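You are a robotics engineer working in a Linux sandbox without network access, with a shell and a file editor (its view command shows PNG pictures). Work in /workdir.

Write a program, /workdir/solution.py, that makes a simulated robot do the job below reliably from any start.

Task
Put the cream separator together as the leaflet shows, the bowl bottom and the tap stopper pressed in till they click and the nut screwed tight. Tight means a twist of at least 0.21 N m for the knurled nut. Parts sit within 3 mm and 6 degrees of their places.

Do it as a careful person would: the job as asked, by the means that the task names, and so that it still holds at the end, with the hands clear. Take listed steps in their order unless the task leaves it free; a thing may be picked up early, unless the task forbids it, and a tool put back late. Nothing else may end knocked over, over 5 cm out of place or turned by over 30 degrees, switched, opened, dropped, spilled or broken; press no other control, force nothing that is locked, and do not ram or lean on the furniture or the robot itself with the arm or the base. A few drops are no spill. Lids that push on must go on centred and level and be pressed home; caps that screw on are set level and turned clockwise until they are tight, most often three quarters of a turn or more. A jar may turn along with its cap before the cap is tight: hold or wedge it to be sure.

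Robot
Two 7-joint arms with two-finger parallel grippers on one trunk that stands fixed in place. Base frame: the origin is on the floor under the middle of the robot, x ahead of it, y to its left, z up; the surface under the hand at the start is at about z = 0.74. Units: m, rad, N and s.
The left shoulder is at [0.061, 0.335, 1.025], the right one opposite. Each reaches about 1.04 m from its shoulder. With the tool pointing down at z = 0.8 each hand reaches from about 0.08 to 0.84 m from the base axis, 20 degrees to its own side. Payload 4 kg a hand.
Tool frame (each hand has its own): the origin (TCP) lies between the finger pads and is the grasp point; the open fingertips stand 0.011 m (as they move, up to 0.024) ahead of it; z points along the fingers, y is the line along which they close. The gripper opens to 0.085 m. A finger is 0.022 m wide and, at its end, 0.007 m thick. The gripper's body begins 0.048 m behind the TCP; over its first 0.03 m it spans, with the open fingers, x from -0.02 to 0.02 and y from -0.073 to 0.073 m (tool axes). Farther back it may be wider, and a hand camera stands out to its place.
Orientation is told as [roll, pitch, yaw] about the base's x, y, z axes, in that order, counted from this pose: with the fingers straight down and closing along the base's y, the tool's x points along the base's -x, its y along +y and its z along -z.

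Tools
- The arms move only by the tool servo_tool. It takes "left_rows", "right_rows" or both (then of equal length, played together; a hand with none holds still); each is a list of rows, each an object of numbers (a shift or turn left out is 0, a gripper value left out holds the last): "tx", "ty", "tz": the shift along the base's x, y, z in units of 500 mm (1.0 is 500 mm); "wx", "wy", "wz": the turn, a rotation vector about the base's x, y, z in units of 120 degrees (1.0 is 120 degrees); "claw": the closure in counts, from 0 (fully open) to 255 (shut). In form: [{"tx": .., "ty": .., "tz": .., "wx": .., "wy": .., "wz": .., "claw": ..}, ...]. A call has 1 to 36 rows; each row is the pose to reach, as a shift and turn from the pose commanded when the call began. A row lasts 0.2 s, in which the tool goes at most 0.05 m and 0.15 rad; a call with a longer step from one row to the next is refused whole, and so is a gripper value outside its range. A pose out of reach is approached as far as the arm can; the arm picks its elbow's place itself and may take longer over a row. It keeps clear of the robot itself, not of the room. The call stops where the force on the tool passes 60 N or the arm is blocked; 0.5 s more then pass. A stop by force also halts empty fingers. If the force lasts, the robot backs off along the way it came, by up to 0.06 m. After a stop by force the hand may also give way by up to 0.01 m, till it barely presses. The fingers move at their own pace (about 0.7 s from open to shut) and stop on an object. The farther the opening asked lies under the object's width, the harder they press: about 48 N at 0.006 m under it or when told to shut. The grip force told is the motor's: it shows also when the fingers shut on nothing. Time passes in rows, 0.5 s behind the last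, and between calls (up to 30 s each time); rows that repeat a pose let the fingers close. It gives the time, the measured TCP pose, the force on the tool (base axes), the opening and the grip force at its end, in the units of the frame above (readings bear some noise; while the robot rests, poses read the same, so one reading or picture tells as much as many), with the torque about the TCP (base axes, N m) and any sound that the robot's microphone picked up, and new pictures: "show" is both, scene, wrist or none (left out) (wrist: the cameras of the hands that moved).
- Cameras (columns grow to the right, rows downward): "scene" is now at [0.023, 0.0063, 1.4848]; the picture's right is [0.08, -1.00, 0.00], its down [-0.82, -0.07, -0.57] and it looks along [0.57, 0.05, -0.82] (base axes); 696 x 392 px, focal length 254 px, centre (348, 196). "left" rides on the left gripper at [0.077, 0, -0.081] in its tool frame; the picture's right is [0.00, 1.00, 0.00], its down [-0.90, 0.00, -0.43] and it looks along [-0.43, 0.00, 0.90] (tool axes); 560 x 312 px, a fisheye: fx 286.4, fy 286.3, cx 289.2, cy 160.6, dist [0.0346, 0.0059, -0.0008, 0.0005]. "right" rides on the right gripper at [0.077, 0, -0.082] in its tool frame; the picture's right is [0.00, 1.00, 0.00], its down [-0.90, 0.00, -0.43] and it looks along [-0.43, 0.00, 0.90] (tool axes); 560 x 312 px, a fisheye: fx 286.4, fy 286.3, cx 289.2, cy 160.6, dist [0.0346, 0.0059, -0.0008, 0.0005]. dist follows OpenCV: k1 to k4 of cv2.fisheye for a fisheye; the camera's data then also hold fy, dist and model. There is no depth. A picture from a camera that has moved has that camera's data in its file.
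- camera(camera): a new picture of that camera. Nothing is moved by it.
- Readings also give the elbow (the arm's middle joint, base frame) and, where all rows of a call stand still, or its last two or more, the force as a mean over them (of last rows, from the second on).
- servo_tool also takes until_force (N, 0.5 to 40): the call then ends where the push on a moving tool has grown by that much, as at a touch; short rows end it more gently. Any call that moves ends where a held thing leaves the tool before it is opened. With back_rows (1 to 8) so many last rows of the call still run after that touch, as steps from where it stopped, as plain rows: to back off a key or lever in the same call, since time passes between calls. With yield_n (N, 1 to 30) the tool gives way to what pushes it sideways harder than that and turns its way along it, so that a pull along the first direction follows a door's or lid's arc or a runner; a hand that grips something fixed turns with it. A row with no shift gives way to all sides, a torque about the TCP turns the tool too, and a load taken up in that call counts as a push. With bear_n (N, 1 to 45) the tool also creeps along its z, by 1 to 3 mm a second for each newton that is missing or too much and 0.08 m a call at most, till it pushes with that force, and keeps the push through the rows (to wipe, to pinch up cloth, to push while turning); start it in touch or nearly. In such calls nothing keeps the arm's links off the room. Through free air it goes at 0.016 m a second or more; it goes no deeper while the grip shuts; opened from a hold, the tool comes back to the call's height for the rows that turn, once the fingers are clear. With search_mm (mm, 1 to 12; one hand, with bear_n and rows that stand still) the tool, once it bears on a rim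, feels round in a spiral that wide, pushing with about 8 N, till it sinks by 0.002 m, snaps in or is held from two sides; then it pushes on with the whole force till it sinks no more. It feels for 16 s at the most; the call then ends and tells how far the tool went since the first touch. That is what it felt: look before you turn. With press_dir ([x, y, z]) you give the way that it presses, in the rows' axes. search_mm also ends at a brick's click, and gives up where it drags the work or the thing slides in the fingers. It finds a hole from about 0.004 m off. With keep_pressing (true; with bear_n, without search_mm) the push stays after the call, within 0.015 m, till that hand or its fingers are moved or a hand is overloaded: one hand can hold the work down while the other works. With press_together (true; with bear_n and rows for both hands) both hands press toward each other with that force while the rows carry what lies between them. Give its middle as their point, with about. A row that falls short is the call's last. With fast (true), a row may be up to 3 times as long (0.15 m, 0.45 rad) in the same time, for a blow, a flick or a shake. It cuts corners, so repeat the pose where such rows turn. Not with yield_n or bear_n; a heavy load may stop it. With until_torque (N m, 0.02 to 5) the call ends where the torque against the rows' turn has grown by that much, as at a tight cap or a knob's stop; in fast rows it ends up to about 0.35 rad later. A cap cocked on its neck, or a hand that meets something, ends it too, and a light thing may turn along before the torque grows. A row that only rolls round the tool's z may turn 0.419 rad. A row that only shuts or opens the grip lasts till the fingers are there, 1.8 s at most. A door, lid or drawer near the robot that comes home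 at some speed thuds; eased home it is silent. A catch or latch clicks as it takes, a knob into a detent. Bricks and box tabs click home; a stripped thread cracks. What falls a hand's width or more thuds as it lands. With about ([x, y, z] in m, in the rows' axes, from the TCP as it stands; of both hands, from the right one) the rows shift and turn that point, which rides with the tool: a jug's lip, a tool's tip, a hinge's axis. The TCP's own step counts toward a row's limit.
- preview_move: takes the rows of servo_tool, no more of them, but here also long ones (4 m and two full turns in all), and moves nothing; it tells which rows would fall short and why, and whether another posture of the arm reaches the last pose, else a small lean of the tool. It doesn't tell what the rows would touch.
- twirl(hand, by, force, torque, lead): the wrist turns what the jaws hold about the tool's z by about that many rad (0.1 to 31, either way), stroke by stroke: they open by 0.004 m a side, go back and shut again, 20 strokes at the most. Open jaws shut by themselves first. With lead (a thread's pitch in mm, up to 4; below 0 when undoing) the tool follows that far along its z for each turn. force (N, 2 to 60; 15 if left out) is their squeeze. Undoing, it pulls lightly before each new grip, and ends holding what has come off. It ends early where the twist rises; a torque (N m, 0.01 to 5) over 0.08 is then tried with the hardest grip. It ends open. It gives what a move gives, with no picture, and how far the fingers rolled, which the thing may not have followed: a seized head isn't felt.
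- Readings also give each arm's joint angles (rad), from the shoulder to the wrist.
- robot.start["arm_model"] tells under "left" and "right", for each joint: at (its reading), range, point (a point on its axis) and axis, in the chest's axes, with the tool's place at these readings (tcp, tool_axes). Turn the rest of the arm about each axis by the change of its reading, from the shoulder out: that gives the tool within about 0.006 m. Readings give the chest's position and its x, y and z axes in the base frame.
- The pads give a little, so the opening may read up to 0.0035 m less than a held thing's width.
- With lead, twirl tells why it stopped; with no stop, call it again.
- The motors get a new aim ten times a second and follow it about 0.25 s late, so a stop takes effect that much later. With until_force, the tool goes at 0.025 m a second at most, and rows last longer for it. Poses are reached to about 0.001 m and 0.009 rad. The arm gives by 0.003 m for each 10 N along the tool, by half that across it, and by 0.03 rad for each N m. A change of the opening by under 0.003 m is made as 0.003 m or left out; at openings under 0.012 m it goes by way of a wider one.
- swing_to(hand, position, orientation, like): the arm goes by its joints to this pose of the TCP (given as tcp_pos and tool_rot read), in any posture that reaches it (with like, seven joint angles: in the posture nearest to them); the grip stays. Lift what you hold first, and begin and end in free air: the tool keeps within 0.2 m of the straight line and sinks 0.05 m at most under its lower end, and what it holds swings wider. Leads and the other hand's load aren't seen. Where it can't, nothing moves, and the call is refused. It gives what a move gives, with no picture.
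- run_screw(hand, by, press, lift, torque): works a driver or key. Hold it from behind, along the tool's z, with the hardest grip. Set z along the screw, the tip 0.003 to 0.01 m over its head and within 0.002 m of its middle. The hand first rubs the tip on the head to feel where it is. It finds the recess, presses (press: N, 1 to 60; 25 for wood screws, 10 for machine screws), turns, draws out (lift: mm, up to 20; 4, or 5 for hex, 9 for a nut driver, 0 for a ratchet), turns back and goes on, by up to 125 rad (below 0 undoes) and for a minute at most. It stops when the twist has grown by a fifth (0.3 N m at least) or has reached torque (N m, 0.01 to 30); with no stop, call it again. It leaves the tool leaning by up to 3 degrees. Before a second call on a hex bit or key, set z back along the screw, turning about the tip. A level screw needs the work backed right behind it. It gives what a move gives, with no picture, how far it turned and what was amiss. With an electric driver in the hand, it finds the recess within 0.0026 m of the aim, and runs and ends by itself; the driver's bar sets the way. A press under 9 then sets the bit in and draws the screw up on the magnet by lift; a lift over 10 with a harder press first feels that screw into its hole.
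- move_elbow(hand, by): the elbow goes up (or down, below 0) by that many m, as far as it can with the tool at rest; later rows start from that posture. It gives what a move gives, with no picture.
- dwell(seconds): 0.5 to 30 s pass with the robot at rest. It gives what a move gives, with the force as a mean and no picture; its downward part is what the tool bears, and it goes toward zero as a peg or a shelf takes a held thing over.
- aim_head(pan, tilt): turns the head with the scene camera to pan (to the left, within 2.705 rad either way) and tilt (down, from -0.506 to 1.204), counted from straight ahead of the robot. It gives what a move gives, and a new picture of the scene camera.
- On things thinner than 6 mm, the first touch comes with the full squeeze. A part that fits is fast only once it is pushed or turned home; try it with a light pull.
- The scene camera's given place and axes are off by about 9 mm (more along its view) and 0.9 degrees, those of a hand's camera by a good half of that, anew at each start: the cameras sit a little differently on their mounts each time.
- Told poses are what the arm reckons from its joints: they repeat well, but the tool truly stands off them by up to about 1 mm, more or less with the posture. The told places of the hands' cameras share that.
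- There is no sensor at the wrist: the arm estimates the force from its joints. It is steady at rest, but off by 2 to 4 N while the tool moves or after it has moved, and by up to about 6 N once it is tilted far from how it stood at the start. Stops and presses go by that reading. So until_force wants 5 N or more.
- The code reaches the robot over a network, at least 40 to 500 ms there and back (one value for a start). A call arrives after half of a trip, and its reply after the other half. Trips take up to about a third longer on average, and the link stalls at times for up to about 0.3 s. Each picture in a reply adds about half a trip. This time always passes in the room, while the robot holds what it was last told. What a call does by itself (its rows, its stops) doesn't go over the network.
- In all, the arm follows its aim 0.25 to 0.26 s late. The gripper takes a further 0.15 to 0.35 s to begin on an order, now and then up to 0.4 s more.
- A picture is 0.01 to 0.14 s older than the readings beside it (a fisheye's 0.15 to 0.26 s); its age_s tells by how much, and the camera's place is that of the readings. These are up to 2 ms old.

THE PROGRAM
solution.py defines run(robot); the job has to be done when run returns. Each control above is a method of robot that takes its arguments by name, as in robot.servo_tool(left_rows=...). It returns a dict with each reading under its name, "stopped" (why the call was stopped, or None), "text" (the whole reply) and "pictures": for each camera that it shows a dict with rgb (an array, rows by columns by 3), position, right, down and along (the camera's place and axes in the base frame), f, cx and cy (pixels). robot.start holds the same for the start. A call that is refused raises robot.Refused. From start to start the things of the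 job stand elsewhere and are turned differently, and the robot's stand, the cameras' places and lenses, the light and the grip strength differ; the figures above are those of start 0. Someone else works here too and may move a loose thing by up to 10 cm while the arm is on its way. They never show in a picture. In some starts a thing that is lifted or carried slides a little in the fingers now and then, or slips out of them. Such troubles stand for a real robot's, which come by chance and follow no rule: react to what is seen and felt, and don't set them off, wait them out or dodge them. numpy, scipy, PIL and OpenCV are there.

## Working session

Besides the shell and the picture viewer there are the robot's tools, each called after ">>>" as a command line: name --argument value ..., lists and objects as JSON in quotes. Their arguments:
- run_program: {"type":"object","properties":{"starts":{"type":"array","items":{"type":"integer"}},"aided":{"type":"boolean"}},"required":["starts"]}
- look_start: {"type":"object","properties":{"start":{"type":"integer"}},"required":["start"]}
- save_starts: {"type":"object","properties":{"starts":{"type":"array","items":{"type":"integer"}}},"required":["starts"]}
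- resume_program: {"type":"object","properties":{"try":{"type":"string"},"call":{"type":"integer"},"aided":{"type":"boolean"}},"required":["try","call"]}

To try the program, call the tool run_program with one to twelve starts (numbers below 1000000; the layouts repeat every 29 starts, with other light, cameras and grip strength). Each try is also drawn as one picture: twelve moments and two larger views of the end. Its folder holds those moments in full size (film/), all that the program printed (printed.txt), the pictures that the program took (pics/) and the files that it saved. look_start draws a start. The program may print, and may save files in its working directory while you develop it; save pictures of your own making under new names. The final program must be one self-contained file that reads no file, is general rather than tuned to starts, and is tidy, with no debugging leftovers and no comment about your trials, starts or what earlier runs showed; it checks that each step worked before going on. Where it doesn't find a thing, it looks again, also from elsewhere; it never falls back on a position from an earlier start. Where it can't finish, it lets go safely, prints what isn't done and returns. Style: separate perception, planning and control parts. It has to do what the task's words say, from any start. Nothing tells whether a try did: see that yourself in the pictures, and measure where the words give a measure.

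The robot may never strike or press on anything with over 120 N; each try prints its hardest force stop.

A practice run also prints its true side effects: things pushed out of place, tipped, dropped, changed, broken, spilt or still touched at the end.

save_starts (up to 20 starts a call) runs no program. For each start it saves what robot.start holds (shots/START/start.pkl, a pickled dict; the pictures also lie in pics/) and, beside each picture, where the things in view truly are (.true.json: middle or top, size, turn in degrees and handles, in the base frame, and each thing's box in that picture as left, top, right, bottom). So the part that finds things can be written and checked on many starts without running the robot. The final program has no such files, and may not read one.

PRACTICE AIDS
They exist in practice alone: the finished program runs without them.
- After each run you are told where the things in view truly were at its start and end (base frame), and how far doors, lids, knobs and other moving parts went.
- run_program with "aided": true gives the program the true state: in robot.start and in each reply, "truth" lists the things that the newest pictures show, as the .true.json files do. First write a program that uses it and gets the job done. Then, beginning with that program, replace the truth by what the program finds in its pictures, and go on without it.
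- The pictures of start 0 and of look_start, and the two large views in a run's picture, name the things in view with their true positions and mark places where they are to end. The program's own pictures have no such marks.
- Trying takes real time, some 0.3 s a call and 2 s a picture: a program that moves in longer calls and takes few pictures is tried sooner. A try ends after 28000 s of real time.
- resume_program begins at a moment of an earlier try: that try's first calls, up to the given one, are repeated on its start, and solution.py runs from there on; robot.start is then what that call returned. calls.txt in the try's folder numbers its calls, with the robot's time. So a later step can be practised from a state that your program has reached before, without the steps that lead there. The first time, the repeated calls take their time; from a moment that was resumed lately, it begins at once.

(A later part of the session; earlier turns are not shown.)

```bash
cd /workdir; cat src/d_search.py; cat my/t39.py; cat my/dv.py
```

```text
# ======================================================================================
# Perception: finding things on the table
# ======================================================================================

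TABLE = 0.74
CELL = 3 * MM
GRID = np.stack(np.mgrid[0.2:1.15:CELL, -0.8:0.8:CELL], -1)
MARGIN = 40
TABLE_TINT = np.array([0.72, 1.0, 0.99])

STENCILS = {  # colour, height, weight, and a patch's middle and half sizes (mm)
    "base": [(RED, 96, 2.0, (0, 0, 43, 43)), (RED, 96, -1.0, (0, 0, 80, 80)), (STEEL, 96, 0.5, (0, 0, 6, 6)),
             (WOOD, 78, 0.5, (111, 48, 22, 7)), (WOOD, 78, -0.5, (111, 48, 35, 30)),
             *((RED, 10, 0.15, (x, y, 9, 9)) for x in (-62, 62) for y in (-57, 57))],
    "board": [(WOOD, 10, 2.0, (0, 0, 172, 130)), (TEAL, 10, -3.0, (0, 0, 172, 130)), (TEAL, 10, 3.0, (0, 0, 195, 153)),
              (BLUE, 30, 0.1, (*NECKED_PEG, 18, 18))],
    "leaflet": [(WHITE, 0, 1.0, (40, 0, 40, 210)), (TEAL, 0, -1.0, (20, 0, 20, 210)), (TEAL, 0, 0.7, (-15, 0, 15, 210)),
                (TEAL, 0, 0.2, (10, 230, 20, 15)), (TEAL, 0, 0.2, (10, -230, 20, 15))],
}


def cell_of(points):
    """Row and column of the map under the points."""
    return tuple(np.clip(np.round((points[:, :2] - GRID[0, 0]) / CELL).astype(int), 0, np.array(GRID.shape[:2]) - 1).T)


def near_cells(point, radius):
    return np.linalg.norm(GRID - point[:2], axis=2) < radius


def plan_view(views, layers, height, unseen=0.0):
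    """A map of the table from above: each view's layer, taken to lie at a height over the table."""
    points = np.dstack([GRID, np.full(GRID.shape[:2], TABLE + height)])
    total, weight = np.zeros((2, *GRID.shape[:2]), np.float32)
    for view, layer in zip(views, layers):
        index = view.index(view.project(points))
        share = view.open_mask[index] * unit(view.camera.p - points)[..., 2] ** 6
        total += share * layer[index]
        weight += share
    return (total + 1e-3 * unseen) / (weight + 1e-3)


def colour_gains(views):
    """Gains for red, green and blue that undo a camera's colour cast, judged by the middle of the table."""
    cells = GRID[near_cells(np.array([0.7, 0.0]), 0.45)][::7]
    points = np.c_[cells, np.full(len(cells), TABLE)]
    rgb = np.vstack([cv2.blur(view.rgb, (5, 5))[view.index(pixels[view.shows(pixels)])]
                     for view in views for pixels in [view.project(points)]]) + 1
    return (TABLE_TINT / np.median((rgb / rgb[:, 1:2])[rgb[:, 1] > rgb[:, 0]], axis=0)) ** 0.9


def find_fixture(name, views, yaws):
    """Lays the fixture's stencil over maps of the colours, and returns it where it fits best."""
    maps = {key: plan_view(views, [view.colours[key[0]] for view in views], key[1] * MM)[::2, ::2]
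            for key in {entry[:2] for entry in STENCILS[name]}}
    size = int(np.ceil((np.linalg.norm(SHAPES[name].hull[:, :2], axis=1).max() + 0.04) / (2 * CELL)))
    offsets = np.stack(np.mgrid[-size:size + 1, -size:size + 1], -1) * 2 * CELL / MM
    best = Thing(name, SHAPES[name], Pose(), -np.inf)
    for yaw in yaws:
        local, kernels = offsets @ turn_z(yaw)[:2, :2], dict.fromkeys(maps, 0)
        for colour, height, weight, patch in STENCILS[name]:
            inside = np.clip((patch[2:] - np.abs(local - patch[:2])).min(-1) / 6 + 0.5, 0, 1)
            kernels[colour, height] += weight * inside / inside.sum()
        score = sum(cv2.filter2D(maps[key], -1, kernels[key], borderType=cv2.BORDER_CONSTANT) for key in maps)
        if score.max() > best.score:
            best.pose = Pose([*GRID[::2, ::2].reshape(-1, 2)[score.argmax()], TABLE], turn_z(yaw))
            best.score = float(score.max())
    return best


def table_top(views):
    """Which cells of the map lie on the table."""
    teal = plan_view(views, [view.colours[TEAL] for view in views], 0.0) > 0.6
    teal = cv2.morphologyEx(teal.astype(np.uint8), cv2.MORPH_OPEN, np.ones((5, 5), np.uint8))
    _, labels, stats, _ = cv2.connectedComponentsWithStats(cv2.dilate(teal, np.ones((15, 15), np.uint8)))
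    cells = cv2.findNonZero(teal * (labels == 1 + stats[1:, cv2.CC_STAT_AREA].argmax()))
    return cv2.dilate(cv2.fillConvexPoly(np.zeros_like(teal), cv2.convexHull(cells), 1), None) > 0


def outline(view, pose, solid):
    pixels = view.project(pose.place(solid.corners(15 * MM)))
    return np.round(cv2.convexHull(pixels.astype(np.float32))).astype(np.int32)


def unexplained(view, known):
    """The view without the known things, and how much each pixel looks like a part on the table or board."""
    covered, board = np.zeros((2, *view.size[::-1]), np.uint8)
    for thing in known:
        for solid in thing.shape.solids:
            slab = thing.name == "board" and solid in thing.shape.seen
            cv2.fillConvexPoly(board if slab else covered, outline(view, thing.pose, solid), 1)
    ground = np.maximum(view.colours[TEAL], view.colours[WOOD] * cv2.dilate(board, None, iterations=2))
    busy = np.sort(view.edge_maps[::2], axis=0)[-2:].mean(0) * (cv2.morphologyEx(
        board, cv2.MORPH_GRADIENT, None, iterations=4) == 0)
    hidden = cv2.dilate(covered | ~view.open_mask, None, iterations=2) > 0
    return view.masked(hidden), np.maximum(1 - ground, np.clip(3 * busy - 0.6, 0, 1))


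def without_edges(view, known):
    """The view without the edges of the known things."""
    eye, told = view.camera.p, np.zeros(view.size[::-1], np.uint8)
    for thing in known:
        points, tangents, *_ = thing.shape.edges(thing.pose.local(eye), 3 * MM)
        points, along = thing.pose.place(points), tangents @ thing.pose.R.T * max(2 * MM, thing.shape.radius / 25)
        seen = ~hidden_by([other for other in known if other is not thing], points, eye)
        strokes = view.project(np.stack([points - along, points + along], 1)[seen])
        cv2.polylines(told, list(np.round(strokes).astype(np.int32)), False, 1, 3)
    return view.masked(told > 0)


def colour_support(thing, views, others=()):
    """The share of the thing's visible skin that has its colour in the views."""
    found = total = 0.0
    for view in views:
        points, colour = thing.shape.visible_skin(thing.pose.local(view.camera.p))
        points = thing.pose.place(points)
        pixels = view.project(points)
        seen = view.shows(pixels) & ~hidden_by(others, points, view.camera.p)
        found += view.colours[(colour, *view.index(pixels))][seen].sum(dtype=float)
        total += seen.sum()
    return found / (total + 2)


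def merit(edges, colour):
    return edges * (0.4 + 0.6 * np.minimum(colour / 0.5, 1))


def rate_places(shape, R, places, views):
    """How well the shape, turned by R, fits the views with its centre at each of some nearby places."""
    sums, middle = np.zeros((4, len(places))), places.mean(0)
    pose = Pose(middle - R @ shape.centre, R)
    for view in views:
        eye = pose.local(view.camera.p)
        points, tangents, _, weight, _ = shape.edges(eye, 2.5 * shape.spacing)
        skin, colour = shape.visible_skin(eye, 24)
        points, skin = pose.place(points), pose.place(skin)
        along = view.project(points + MM * tangents @ R.T) - view.project(points)
        direction = np.round(np.arctan2(-along[:, 0], along[:, 1]) / np.pi * DIRECTIONS).astype(int) % DIRECTIONS
        for k, (spots, layers, layer, share) in enumerate(((points, view.edge_maps, direction, weight),
                                                           (skin, view.colours, colour, 1.0))):
            index = view.index(view.project(spots + (places - middle)[:, None]))
            seen = view.open_mask[index] * share
            sums[2 * k] += (layers[(layer, *index)] * seen).sum(1)
            sums[2 * k + 1] += seen.sum(1) + 0.2 * np.sum(share * np.ones(len(spots)))
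    return merit(sums[0] / (sums[1] + 1e-9), sums[2] / (sums[3] + 1e-9))


def orientations(shape, tilts):
    for tilt in tilts:
        count = max(1, round(2 * np.pi * min(shape.radius, 0.07) * np.sin(tilt * DEG) / (7 * MM)))
        for yaw in np.arange(count) * 2 * np.pi / count:
            yield turn_z(yaw) @ turn_y(tilt * DEG)


def best_views(views, point, radius, count):
    """The numbers of the views that show most of the surroundings of a point, and from steeply above."""
    around = point + 0.7 * radius * np.array([level(angle) for angle in range(6)])
    worth = [(view.shows(view.project(around)).mean() + 1e-3) * unit(view.camera.p - point)[2] ** 3
             / np.linalg.norm(view.camera.p - point) for view in views]
    return [k for k in np.argsort(worth)[::-1][:count] if worth[k] >= 0.15 * max(worth)]


def judge(thing, views, others):
    """Scores the thing by how well the views bear it out."""
    found, total = edge_support(thing, views, others)
    thing.score = float(merit(found / (total + 5), colour_support(thing, views, others)))
    return thing


def clashes(thing, others, depth=9 * MM):
    near = [o for o in others if np.linalg.norm(o.centre - thing.centre) < o.shape.radius + thing.shape.radius]
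    hull = thing.pose.place(thing.shape.hull)
    return hull[:, 2].min() < TABLE - depth or any(other.distance(hull).min() < -depth for other in near)


def underside(shape, R):
    """The cells that the turned shape covers, counted from its centre, and how far it reaches down in each."""
    points = (shape.dense - shape.centre) @ R.T
    points = points[np.argsort(points[:, 2])]
    cells = np.round(points[:, :2] * 0.9 / CELL).astype(int)
    _, lowest = np.unique(cells @ (1000, 1), return_index=True)
    return cells[lowest], -points[lowest, 2]


class OpenGround:
    """Where a part may lie on the table or the board: wherever the views show something unexplained."""

    def __init__(self, views, known, region):
        self.views, odd = zip(*(unexplained(view, known) for view in views))
        clutter = cv2.GaussianBlur(plan_view(self.views, odd, 12 * MM, unseen=0.4), (0, 0), 1)
        clutter = cv2.morphologyEx(clutter, cv2.MORPH_OPEN, None)
        self.region, self.clutter = region, np.pad(clutter, MARGIN)
        self.clearance = cv2.distanceTransform((clutter < 0.6).astype(np.uint8), cv2.DIST_L2, 3) * CELL

    def places(self, shape, R):
        cells = np.argwhere(self.region & (self.clearance < 0.7 * shape.radius))
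        footprint, depth = underside(shape, R)
        spots = cells[:, None] + footprint[::len(footprint) // 60 + 1] + MARGIN
        seeds = GRID[tuple(cells[self.clutter[spots[..., 0], spots[..., 1]].mean(1) > 0.6].T)]
        return np.vstack([np.c_[seeds, np.full(len(seeds), TABLE + floor + depth.max())] for floor in (0, 10 * MM)])


class Ledges:
    """Where a part may lie on, in or half under the known things."""

    def __init__(self, views, known, region):
        self.views = [without_edges(view, known) for view in views]
        top, taken = np.full(GRID.shape[:2], TABLE), np.zeros(GRID.shape[:2], np.uint8)
        for thing in known:
            if thing.name != "leaflet":
                points = thing.pose.place(thing.shape.dense)
                np.maximum.at(top, cell_of(points), points[:, 2])
                taken[cell_of(points)] |= thing.name != "board"
        cells = np.argwhere(region & (cv2.dilate(taken, None, iterations=3) > 0))
        self.cells, self.top = cells[cells.sum(1) % 2 == 0], np.pad(top, MARGIN, constant_values=TABLE)

    def places(self, shape, R):
        footprint, depth = underside(shape, R)
        some = slice(None, None, len(footprint) // 400 + 1)
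        spots = self.cells[:, None] + footprint[some] + MARGIN
        resting = (self.top[spots[..., 0], spots[..., 1]] + depth[some]).max(1)
        seeds, low = GRID[tuple(self.cells.T)], TABLE + 10 * MM + depth.max()
        beneath = (resting > low + 0.03) & (shape.radius < 0.04)
        return np.vstack([np.c_[seeds, resting], np.c_[seeds, np.full(len(seeds), low)][beneath]])


def pipe_score(thing, views, others):
    return judge(Thing(thing.name, thing.shape.pipe, thing.pose), views, [*others, thing]).score


def with_pipe(thing, views, others):
    """The thing, turned about its own axis to where the views show its pipe."""
    poses = [thing.pose @ Pose(R=turn_z(angle)) for angle in np.arange(0, 360, 6) * DEG]
    poses.sort(key=lambda pose: -colour_support(Thing(thing.name, thing.shape.pipe, pose), views, others))
    fits = [fit(thing.at(pose), views, stiffness(3 * MM, 0.06), others=others) for pose in poses[:6]]
    return max(fits, key=lambda found: pipe_score(found, views, others))


def search(name, views, known, ground, tilts, is_new):
    """The best candidate for a loose part, tried in the given tilts at the places that the ground allows."""
    shape, hits, found, tried = SHAPES[name].body, [], [], []
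    for R in orientations(shape, tilts):
        places = ground.places(shape, R)
        while len(places):
            in_tile = (np.abs(places - places[0] - (0.04, 0, 0)) < (0.06, 0.06, 0.05)).all(1)
            tile, places = places[in_tile], places[~in_tile]
            near = [ground.views[k] for k in best_views(ground.views, tile.mean(0), shape.radius, 3)]
            rating = rate_places(shape, R, tile, near)
            hits.append((rating.max(), Pose(tile[rating.argmax()] - R @ shape.centre, R)))
    for _, pose in sorted(hits, key=lambda hit: -hit[0]):
        thing = Thing(name, shape, pose)
        twins = [other for other in tried if np.linalg.norm(thing.centre - other.centre) < 0.03]
        if len(tried) < 16 and len(twins) < 8 and sum(
                angle_between(pose.axis, twin.pose.axis) < 30 * DEG for twin in twins) < 3:
            tried.append(thing)
            chosen = best_views(ground.views, thing.centre, shape.radius, 4)
            near = [views[k] for k in chosen]
            thing = fit(thing, near, stiffness(6 * MM, 0.15), others=known)
            if is_new(thing) and not clashes(thing, known):
                fresh = judge(thing, [ground.views[k] for k in chosen], known).score
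                judge(thing, near, known).score = min(thing.score, 1.25 * fresh)
                found.append((thing, near))
    if not found:
        return None
    thing, near = max(found, key=lambda pair: pair[0].score)
    if shape is not SHAPES[name]:
        thing.pose = with_pipe(Thing(name, SHAPES[name], thing.pose), near, known).pose
    return Thing(name, SHAPES[name], thing.pose, thing.score)
from fv import *
run=sys.argv[1];F,view,I=fits(run);ims=[]
L=[(ns,t) for k,ns,t in F if k=='found' and t.name==sys.argv[2]][:int(sys.argv[3])]
for ns,t in L:
    V=[view(n) for n in ns]
    for v in V:
        f,tot=edge_support(t,[v]);print(v.name,f'{f:.0f}/{tot:.0f}',round(colour_support(t,[v]),2))
        ims+=[draw(v,T,crop=(t.centre,t.shape.radius*1.05),text=f'{v.name} {t.score:.2f}',size=420) for T in ([],[t])]
mont(ims,'/workdir/my/a.png',4)
import sys,pickle,glob,time;sys.path.insert(0,'/workdir/my')
import sol;from sol import *
from mont import mont
np.set_printoptions(precision=3,suppress=True,linewidth=170)
R0=np.diag([-1.,1.,-1.])
def rpy2R(r): return Rotation.from_euler('xyz',r).as_matrix()@R0
def nominal():
    a=np.array([-0.4305,0,0.9026]);a/=np.linalg.norm(a);r=np.array([0,1.,0]);return Pose([0.0768,0,-0.0815],np.c_[r,np.cross(a,r),a])
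def oldviews(run,mounts,src='tcp'):
    out=[]
    for f in sorted(glob.glob(f'/workdir/runs/{run}/v_*.pkl')):
        d=pickle.load(open(f,'rb'));h=d['cam']
        if h=='scene':continue
        p=d['pic'];tool=Pose(d[h+'_tcp_pos'],rpy2R(d[h+'_tool_rot']))
        if src!='tcp':
            M=np.c_[p['right'],p['down'],p['along']];u,_,w=np.linalg.svd(M);t2=Pose(p['position'],u@w)@nominal().inverse()
            tool=t2 if src=='cam' else Pose(tool.p,t2.R)
        v=View(p,tool,mounts[h],d[h+'_finger_gap']);v.hand=h;v.name=f.split('/')[-1][2:-4];v.d=d;out.append(v)
    return out
def draw(v,things,scale=2,crop=None,others=(),text=None,size=None):
    im=np.clip(v.rgb[...,::-1],0,255).astype(np.uint8)
    x0=y0=0
    if crop is not None:
        c=v.project(crop[0]);r=int(np.clip(crop[1]/np.linalg.norm(crop[0]-v.camera.p)*286,15,156))
        x0=int(np.clip(c[0]-r,0,560-2*r));y0=int(np.clip(c[1]-r,0,312-2*r));im=im[y0:y0+2*r,x0:x0+2*r]
        scale=(size or 400)/(2*r)
    im=cv2.resize(im,None,fx=scale,fy=scale,interpolation=cv2.INTER_CUBIC)
    for t in things:
        P,_,_,w,_=t.shape.edges(t.pose.local(v.camera.p));P=t.pose.place(P)
        for u,k in zip(v.project(P),w):
            q=((u-[x0,y0]+0.5)*scale-0.5)
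            cv2.circle(im,(int(round(q[0])),int(round(q[1]))),1 if scale>1.5 else 0,(0,255,0) if k==1 else (255,0,255),-1)
    cv2.putText(im,text or getattr(v,'name',''),(3,12),0,0.45,(0,255,255),1)
    return im
def load(run):
    """survey/calib views of a run"""
    f=glob.glob(f'/workdir/runs/{run}/views.pkl')[0]
    D=pickle.load(open(f,'rb'));mounts={};V=[]
    for d in D:
        m=mounts.setdefault(d['hand'],Pose(*d['mount']))
        v=View(d['pic'],Pose(*d['tool']),m,d['gap']);v.hand=d['hand'];v.name=d['tag'];v.truth=d.get('truth');V.append(v)
    return V,mounts
def findbase(v):
    X,Y=np.mgrid[0.4:0.8:0.002,-0.25:0.25:0.002];im=v.sample(v.project(np.dstack([X,Y,0*X+0.836])))
    red=((im[...,0]>1.3*im[...,1])&(im[...,0]>1.3*im[...,2])&(im[...,1]<1.3*im[...,2]+10)).astype(np.float32)
    y,x=np.mgrid[-40:41,-40:41];rr=np.hypot(x,y)*0.002;k=(rr<0.061)*1.0-((rr>0.064)&(rr<0.074))*1.0
    sc=cv2.filter2D(red,-1,k.astype(np.float32));i=sc.argmax();return np.array([X.flat[i],Y.flat[i],0.74])
def truth(V):
    d={}
    for v in V:
        for t in v.truth or []: d[(t['name'],tuple(t['centre']))]=t
    return list(d.values())
def calibrated(run):
    V,m=load(run)
    for h in HANDS:
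        vs=[v for v in V if v.hand==h and v.name=='calib']
        T=[Thing('base',SHAPES['base'],Pose(findbase(vs[0]),turn_z(-np.pi/2)))]
        calibrate(m[h],vs,T,[stiffness([.02,.02,.002],[.002,.002,.1])],[vs[0],vs[1]])
    return V,m,T[0]
def plane(v,pose,xr,yr,res=0.001,grid=0.02):
    """picture of the plane z=0 of pose; x up, y left"""
    X,Y=np.meshgrid(np.arange(xr[1],xr[0],-res),np.arange(yr[1],yr[0],-res),indexing='ij')
    im=np.clip(v.sample(v.project(pose.place(np.dstack([X,Y,0*X]))))[...,::-1],0,255).astype(np.uint8).copy()
    for x in np.arange(np.ceil(xr[0]/grid),xr[1]/grid)*grid:
        r=int(round((xr[1]-x)/res));im[r:r+1,::3]=(0,0,0);cv2.putText(im,'%d'%round(x*1000),(0,r),0,0.35,(255,255,0),1)
    for y in np.arange(np.ceil(yr[0]/grid),yr[1]/grid)*grid:
        c=int(round((yr[1]-y)/res));im[::3,c:c+1]=(0,0,0);cv2.putText(im,'%d'%round(y*1000),(c,10),0,0.35,(255,255,0),1)
    return im
def saved(run):
    V,m=load(run);T,M=pickle.load(open(f'/workdir/my/scenes/{run}.pkl','rb'))
    for h in m: m[h].p,m[h].R=M[h]
    return V,m,[Thing(n,SHAPES[n],Pose(p,R)) for n,p,R in T]
```

```bash
cd /workdir; sed -n 1,260p src/f_planning.py
```

```text
# ======================================================================================
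# Planning: grips, free room and ways
# ======================================================================================

@dataclass(frozen=True)
class Grip:
    """A way to take a part, in millimetres and degrees.

    The pads close across the part's axis (radius 0) or on its wall. The point at `height` lies
    `depth` behind the fingertips. With a `band` of heights, the fingertips stop short of its far end,
    and what they cover of it is centred. The fingers lean from the part's axis, about the line
    along which they close, by one of `leans`; that line is turned by `roll` toward the part's axis.
    A high `cost` tells that the grip is not exact, which matters little on the way to the table.
    """

    radius: float
    height: float
    depth: float
    width: float
    opening: float
    leans: tuple
    band: tuple = None
    squeeze: float = 7.0
    cost: float = 0.0
    roll: float = 0.0

    @property
    def closed(self):
        """The opening that is asked for to hold the part, in metres."""
        return max(self.width - self.squeeze, 0) * MM

    def holds(self, gap):
        """Whether an opening of the closed fingers shows that the part is between them."""
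        return self.closed + 0.35 * (self.width * MM - self.closed) < gap < (self.width + 6) * MM

    def tool(self, lean):
        """The tool's pose in the part's frame."""
        R = turn([self.roll * DEG, 0, 0]) @ turn_y(lean * DEG) @ TOOL_DOWN
        tips = np.array([0, self.radius, self.height]) + self.depth * R[:, 2]
        if self.band:
            pad = np.mgrid[-11:11.1:0.5, 0:1, -PAD_LENGTH / MM:0.1:0.5].reshape(3, -1).T @ R.T
            heights, (low, high) = tips[2] + pad[:, 2], self.band
            rise = max(low - heights.min(), 0) if abs(lean) <= 90 else min(high - heights.max(), 0)
            tips += (-tips[0] - pad[np.abs(heights + rise - (low + high) / 2) <= (high - low) / 2, 0].mean(), 0, rise)
        return Pose(tips * MM - fingertip(self.width * MM) * R[:, 2], R)


class Spread(Grip):
    """A way to take a part by a hole: a corner of the shut fingertips goes in, and they open against its edge."""

    closed = 20 * MM

    def holds(self, gap):
        """The fingertips give way, so the opening tells nothing."""
        return True


@dataclass(frozen=True)
class Part:
    """What the job needs to know about a kind of part, in millimetres and degrees.

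    `seat` is its height over the table when in place, `proud` how much higher it rests before it is
    pressed or screwed home, `drop` how far it may slide down by itself, and `spout` its heading on
    the base. It is put there with a lean of at most `most_lean`; some leans have an extra cost. From
    `lookout` over its place on, nothing hides it from the hand's camera.
    """

    seat: float
    grips: tuple
    most_lean: float = 50
    lean_costs: tuple = ()
    drop: float = 0.0
    spout: float = 0.0
    proud: float = 0.0
    lookout: float = 0.0


SIDEWAYS = (60, 75, 90, 105)
UPENDED = (120, 130, 140, 160, 180)


def wall_grips(radius, width, band, opening, leans=(0, 12, 24, 36, 48, 60), **options):
    height = band[leans[0] > 90]
    return tuple(Grip(side * radius, height, 5, width, opening, leans, band, **options) for side in (-1, 1))


def skirt_grips(depth):
    return wall_grips(52.3, 3.5, (0, depth), 14, UPENDED, cost=1)


PARTS = {
    "bowl bottom": Part(92, (Grip(0, 42, 12, 14, 32, (50, 58, 66, 74, 82, 90, 100, 111, 125, 140)),
                             Grip(0, 58, 9, 14, 32, (40, 50, 58, 66, 74, 82, 90, 100, 111, 125), cost=0.3),
                             Grip(0, 72, 12, 14, 32, (0, 15, 30), cost=0.3),
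                             Grip(0, 76, 8, 14, 28, (45, *SIDEWAYS, 120), cost=1.5),
                             Grip(0, 5, 6, 74, 85, (105, *UPENDED), cost=2),
                             *(Grip(-37 * side, 7, 20, 14, 28, (0,), cost=2, roll=90 * side) for side in (-1, 1))),
                        most_lean=91, proud=7),
    "rubber ring": Part(102, (*wall_grips(33.3, 5.4, (0.6, 5.6), 15, (0, 24, 36, 42, 48, 55, 62)),
                              Grip(0, 3, 3, 72, 85, (0, 48, 55, 62, 70), (0.6, 5.6), cost=4)), drop=5),
    "milk distributor": Part(106, (Grip(0, 38, 12, 21, 40, (0, 10, 20, 30, 40, 50, *SIDEWAYS)),
                                   Grip(0, 42, 6, 21, 36, (0, 20, 40, *SIDEWAYS, 120), cost=0.5),
                                   Grip(0, 1, 4.5, 54, 66, (105, *UPENDED), squeeze=5, cost=1))),
    "cone disc": Part(111, (Grip(0, 1, 4.5, 56, 68, (0, 8, 16, 24, *SIDEWAYS, *UPENDED), squeeze=5),), drop=18),
    "necked disc": Part(135, (Grip(0, 22, 5, 28.7, 44, (0, 10, 20, 30, 45), (16.5, 28.4)),
                              Grip(0, 27, 5, 28.7, 44, SIDEWAYS, cost=1),
                              Grip(0, 1, 4.5, 56, 68, (*SIDEWAYS, *UPENDED), squeeze=5, cost=1))),
    "bowl hood": Part(107, (Grip(0, 55, 5, 39, 56, (0, 10, 20, 30, 40), (49, 61.5)),
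                            Grip(0, 58, 6, 39, 56, SIDEWAYS, cost=1),
                            Grip(0, 14, 10, 72, 85, (0, 30, *SIDEWAYS, *UPENDED), cost=1.5))),
    "knurled nut": Part(168.5, (Grip(0, 6.5, 5, 32, 46, (0, 1.5, 3, 12, 24, 36, 48, 132, 140, 160, 180), (1.6, 11.4)),
                                Grip(0, 6.5, 6, 32, 46, (*SIDEWAYS, 120))),
                        most_lean=3, lean_costs=((1.5, 3), (3, 6)), proud=9),
    "skim milk spout": Part(90.5, (*wall_grips(56.9, 3.7, (55, 67.6), 14), *skirt_grips(5.5),
                                   *wall_grips(54.7, 7.8, (0, 24), 18, UPENDED)), spout=180),
    "cream spout": Part(152.3, (*wall_grips(56.8, 3.7, (19, 35.4), 15), *skirt_grips(5.5)), spout=235),
    "float chamber": Part(181.5, (*wall_grips(57.3, 3, (29.5, 39.2), 15), *skirt_grips(5.5))),
    "milk float": Part(193, (Grip(0, 20, 4, 12.6, 30, (0, 10, 20, 30, 38, 46, 55), (16, 24.2)),
                             Grip(0, 7, 5, 50, 64, (0, 15, 30), (1.6, 12), cost=1),
                             Grip(0, 6, 5, 50, 64, (*SIDEWAYS, *UPENDED), cost=1)), drop=12),
    "milk tank": Part(214, (Grip(0, 17, 5, 25, 42, (0, 6, 12, 18, 24), (10.5, 26)),
                            *wall_grips(86, 3, (62, 92.5), 18, cost=8), *skirt_grips(3.4))),
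    "tap stopper": Part(224, (Grip(0, 96, 8, 25.5, 40, (0, 15, 30, 40, 50, 58, 66, 76, 90, 105)),
                              Grip(0, 96, 3, 25.5, 40, (40, 50, 58, 66, 76, 90, 105, 120), cost=0.3),
                              *(Grip(0, z, 3, 12, 26, (70, 90, 110, 130, 160, 180), cost=2) for z in (25, 60))),
                        most_lean=67, lean_costs=((30, 2), (40, 2), (50, 2)), proud=7, lookout=90),
}

FORK = Grip(0, 10, 6, 16, 34, (0, 15, 30, 45, 60, 75))
KNOB = Grip(0, 96, 8, 25.5, 40, (-45, -30, -15, 0, 15, 30, 45))
DISC_HOLE = Spread(0, 12, 5, 0, 0, (-40, -30, -22, 22, 30, 40), (12.7, 16.7))

STEPS = ("bowl bottom", "rubber ring", "milk distributor", *["cone disc"] * 6, "necked disc", "bowl hood",
         "knurled nut", "skim milk spout", "cream spout", "float chamber", "milk float", "milk tank", "tap stopper")
DISC_PITCH = 4 * MM


def seats_on(base):
    """Every part in its place, in the order of the leaflet."""
    return [Thing(name, SHAPES[name], Pose(base.p + (PARTS[name].seat * MM + DISC_PITCH * STEPS[:k].count(name)) * UP,
                                           turn_z(base.yaw + PARTS[name].spout * DEG))) for k, name in enumerate(STEPS)]


FINE_TURNS = [Pose(R=turn_z(angle)) for angle in np.arange(0, 360, 3) * DEG]
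TURNS = FINE_TURNS[::5]
BODY_SHAPE = Shape(HAND_BODY)
FOREARM_SHAPE = Shape([rod(WHITE, 48, (0, 0, z), (0, 0, z + 30)) for z in range(-30, 300, 30)])
AMPLE = 8 * MM
STANDOFF = 45 * MM
PRESS_REACH = 12 * MM
MOST_DROP = 40 * MM
DETOUR_COST = 4.0


@lru_cache(maxsize=None)
def finger_shapes(gap_mm):
    return Shape(finger_pads(gap_mm * MM)), Shape(finger_links(gap_mm * MM))


class Obstacles:
    """The table and some things on it, made ready for many checks of distance."""

    def __init__(self, things):
        self.things = list(things)
        self.hulls = [thing.pose.place(thing.shape.hull) for thing in self.things]
        self.low = np.reshape([hull.min(0) for hull in self.hulls], (-1, 3))
        self.high = np.reshape([hull.max(0) for hull in self.hulls], (-1, 3))

    def room(self, shape, pose, limit=AMPLE):
        """The distance of a shape at a pose from the nearest obstacle (below 0 in overlap), up to a limit."""
        points = pose.place(shape.hull)
        low, high = points.min(0), points.max(0)
        room, reach = min(limit, low[2] - TABLE), max(limit, 0)
        for k in np.nonzero(((self.low < high + reach) & (self.high > low - reach)).all(1))[0]:
            thing = self.things[k]
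            for solid, local in ((thing.shape, thing.pose.local(points)), (shape, pose.local(self.hulls[k]))):
                near = ((local > solid.low - reach) & (local < solid.high + reach)).all(1)
                if near.any():
                    room = min(room, solid.distance(local[near]).min())
        return room

    def hand_room(self, kinematics, pose, gap, limit=AMPLE):
        """How much room the hand and forearm have beyond the least that each piece of them needs."""
        pads, links = finger_shapes(round(gap / MM))
        room = limit
        for shape, need in ((BODY_SHAPE, 6 * MM), (pads, 0.5 * MM), (links, 2 * MM), (FOREARM_SHAPE, 25 * MM)):
            if room > -3 * MM:
                at = kinematics.forearm(pose) if shape is FOREARM_SHAPE else pose
                room = self.room(shape, at, room + need) - need
        return room


def upright_frame(thing):
    """The thing's pose, turned about its own axis so that its y is level, if its shape allows that."""
    pose = thing.pose
    return Pose(pose.p, turn_z(heading(pose.axis)) @ turn_y(pose.tilt)) if thing.shape.symmetric else pose


def change(shape, before, after):
    """The least motion that takes a shape from one pose to another."""
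    R = turn(swing(before.axis, after.axis)) @ before.R if shape.symmetric else after.R
    return Pose(after.p, R) @ before.inverse()


def resting_pose(shape, R):
    """The pose of a turned shape that rests on the table, with its centre over the base frame's origin."""
    return Pose([*-(R @ shape.centre)[:2], TABLE - (shape.hull @ R[2]).min()], R)


def rest_tilt(name):
    """The tilt, in degrees, in which a part is best left on the table."""
    return RESTING_TILTS[name][0] if name == "tap stopper" else 0


def settled(thing):
    """The thing as it comes to rest when it is let go on the table."""
    pose, rest = thing.pose, rest_tilt(thing.name) * DEG
    if abs(pose.tilt - rest) > 60 * DEG:
        return thing
    R = turn(level(heading(pose.axis) + np.pi / 2) * (rest - pose.tilt)) @ pose.R
    return thing.at(resting_pose(thing.shape, R).shifted(thing.centre * (1, 1, 0)))


@dataclass
class Stop:
    """Where the tool takes or leaves a part (with the part's pose), and the way back from there."""

    tool: Pose
    part: Pose
    way: np.ndarray
    cost: float
    drop: float = 0.0


@dataclass
class Transfer:
    hand: str
    grip: Grip
    pick: Stop
    place: Stop
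    cost: float
    final: bool = True


class Planner:
    """Chooses hands, grips and ways among the things that are known."""

    def __init__(self, kinematics, things, shunned):
        self.kinematics, self.things, self.shunned = kinematics, things, shunned

    def obstacles(self, *left_out):
        return Obstacles(thing for thing in self.things if thing not in left_out)

    def ease(self, hand, tools):
        """The cost of tool poses: the arm's strain, the tool's tilt, reaching across, and past trouble."""
        kinematics = self.kinematics[hand]
        p, R = np.array([tool.p for tool in tools]), np.array([tool.R for tool in tools])
        tilt = np.arccos(np.clip(-R[:, 2, 2], -1, 1))
```

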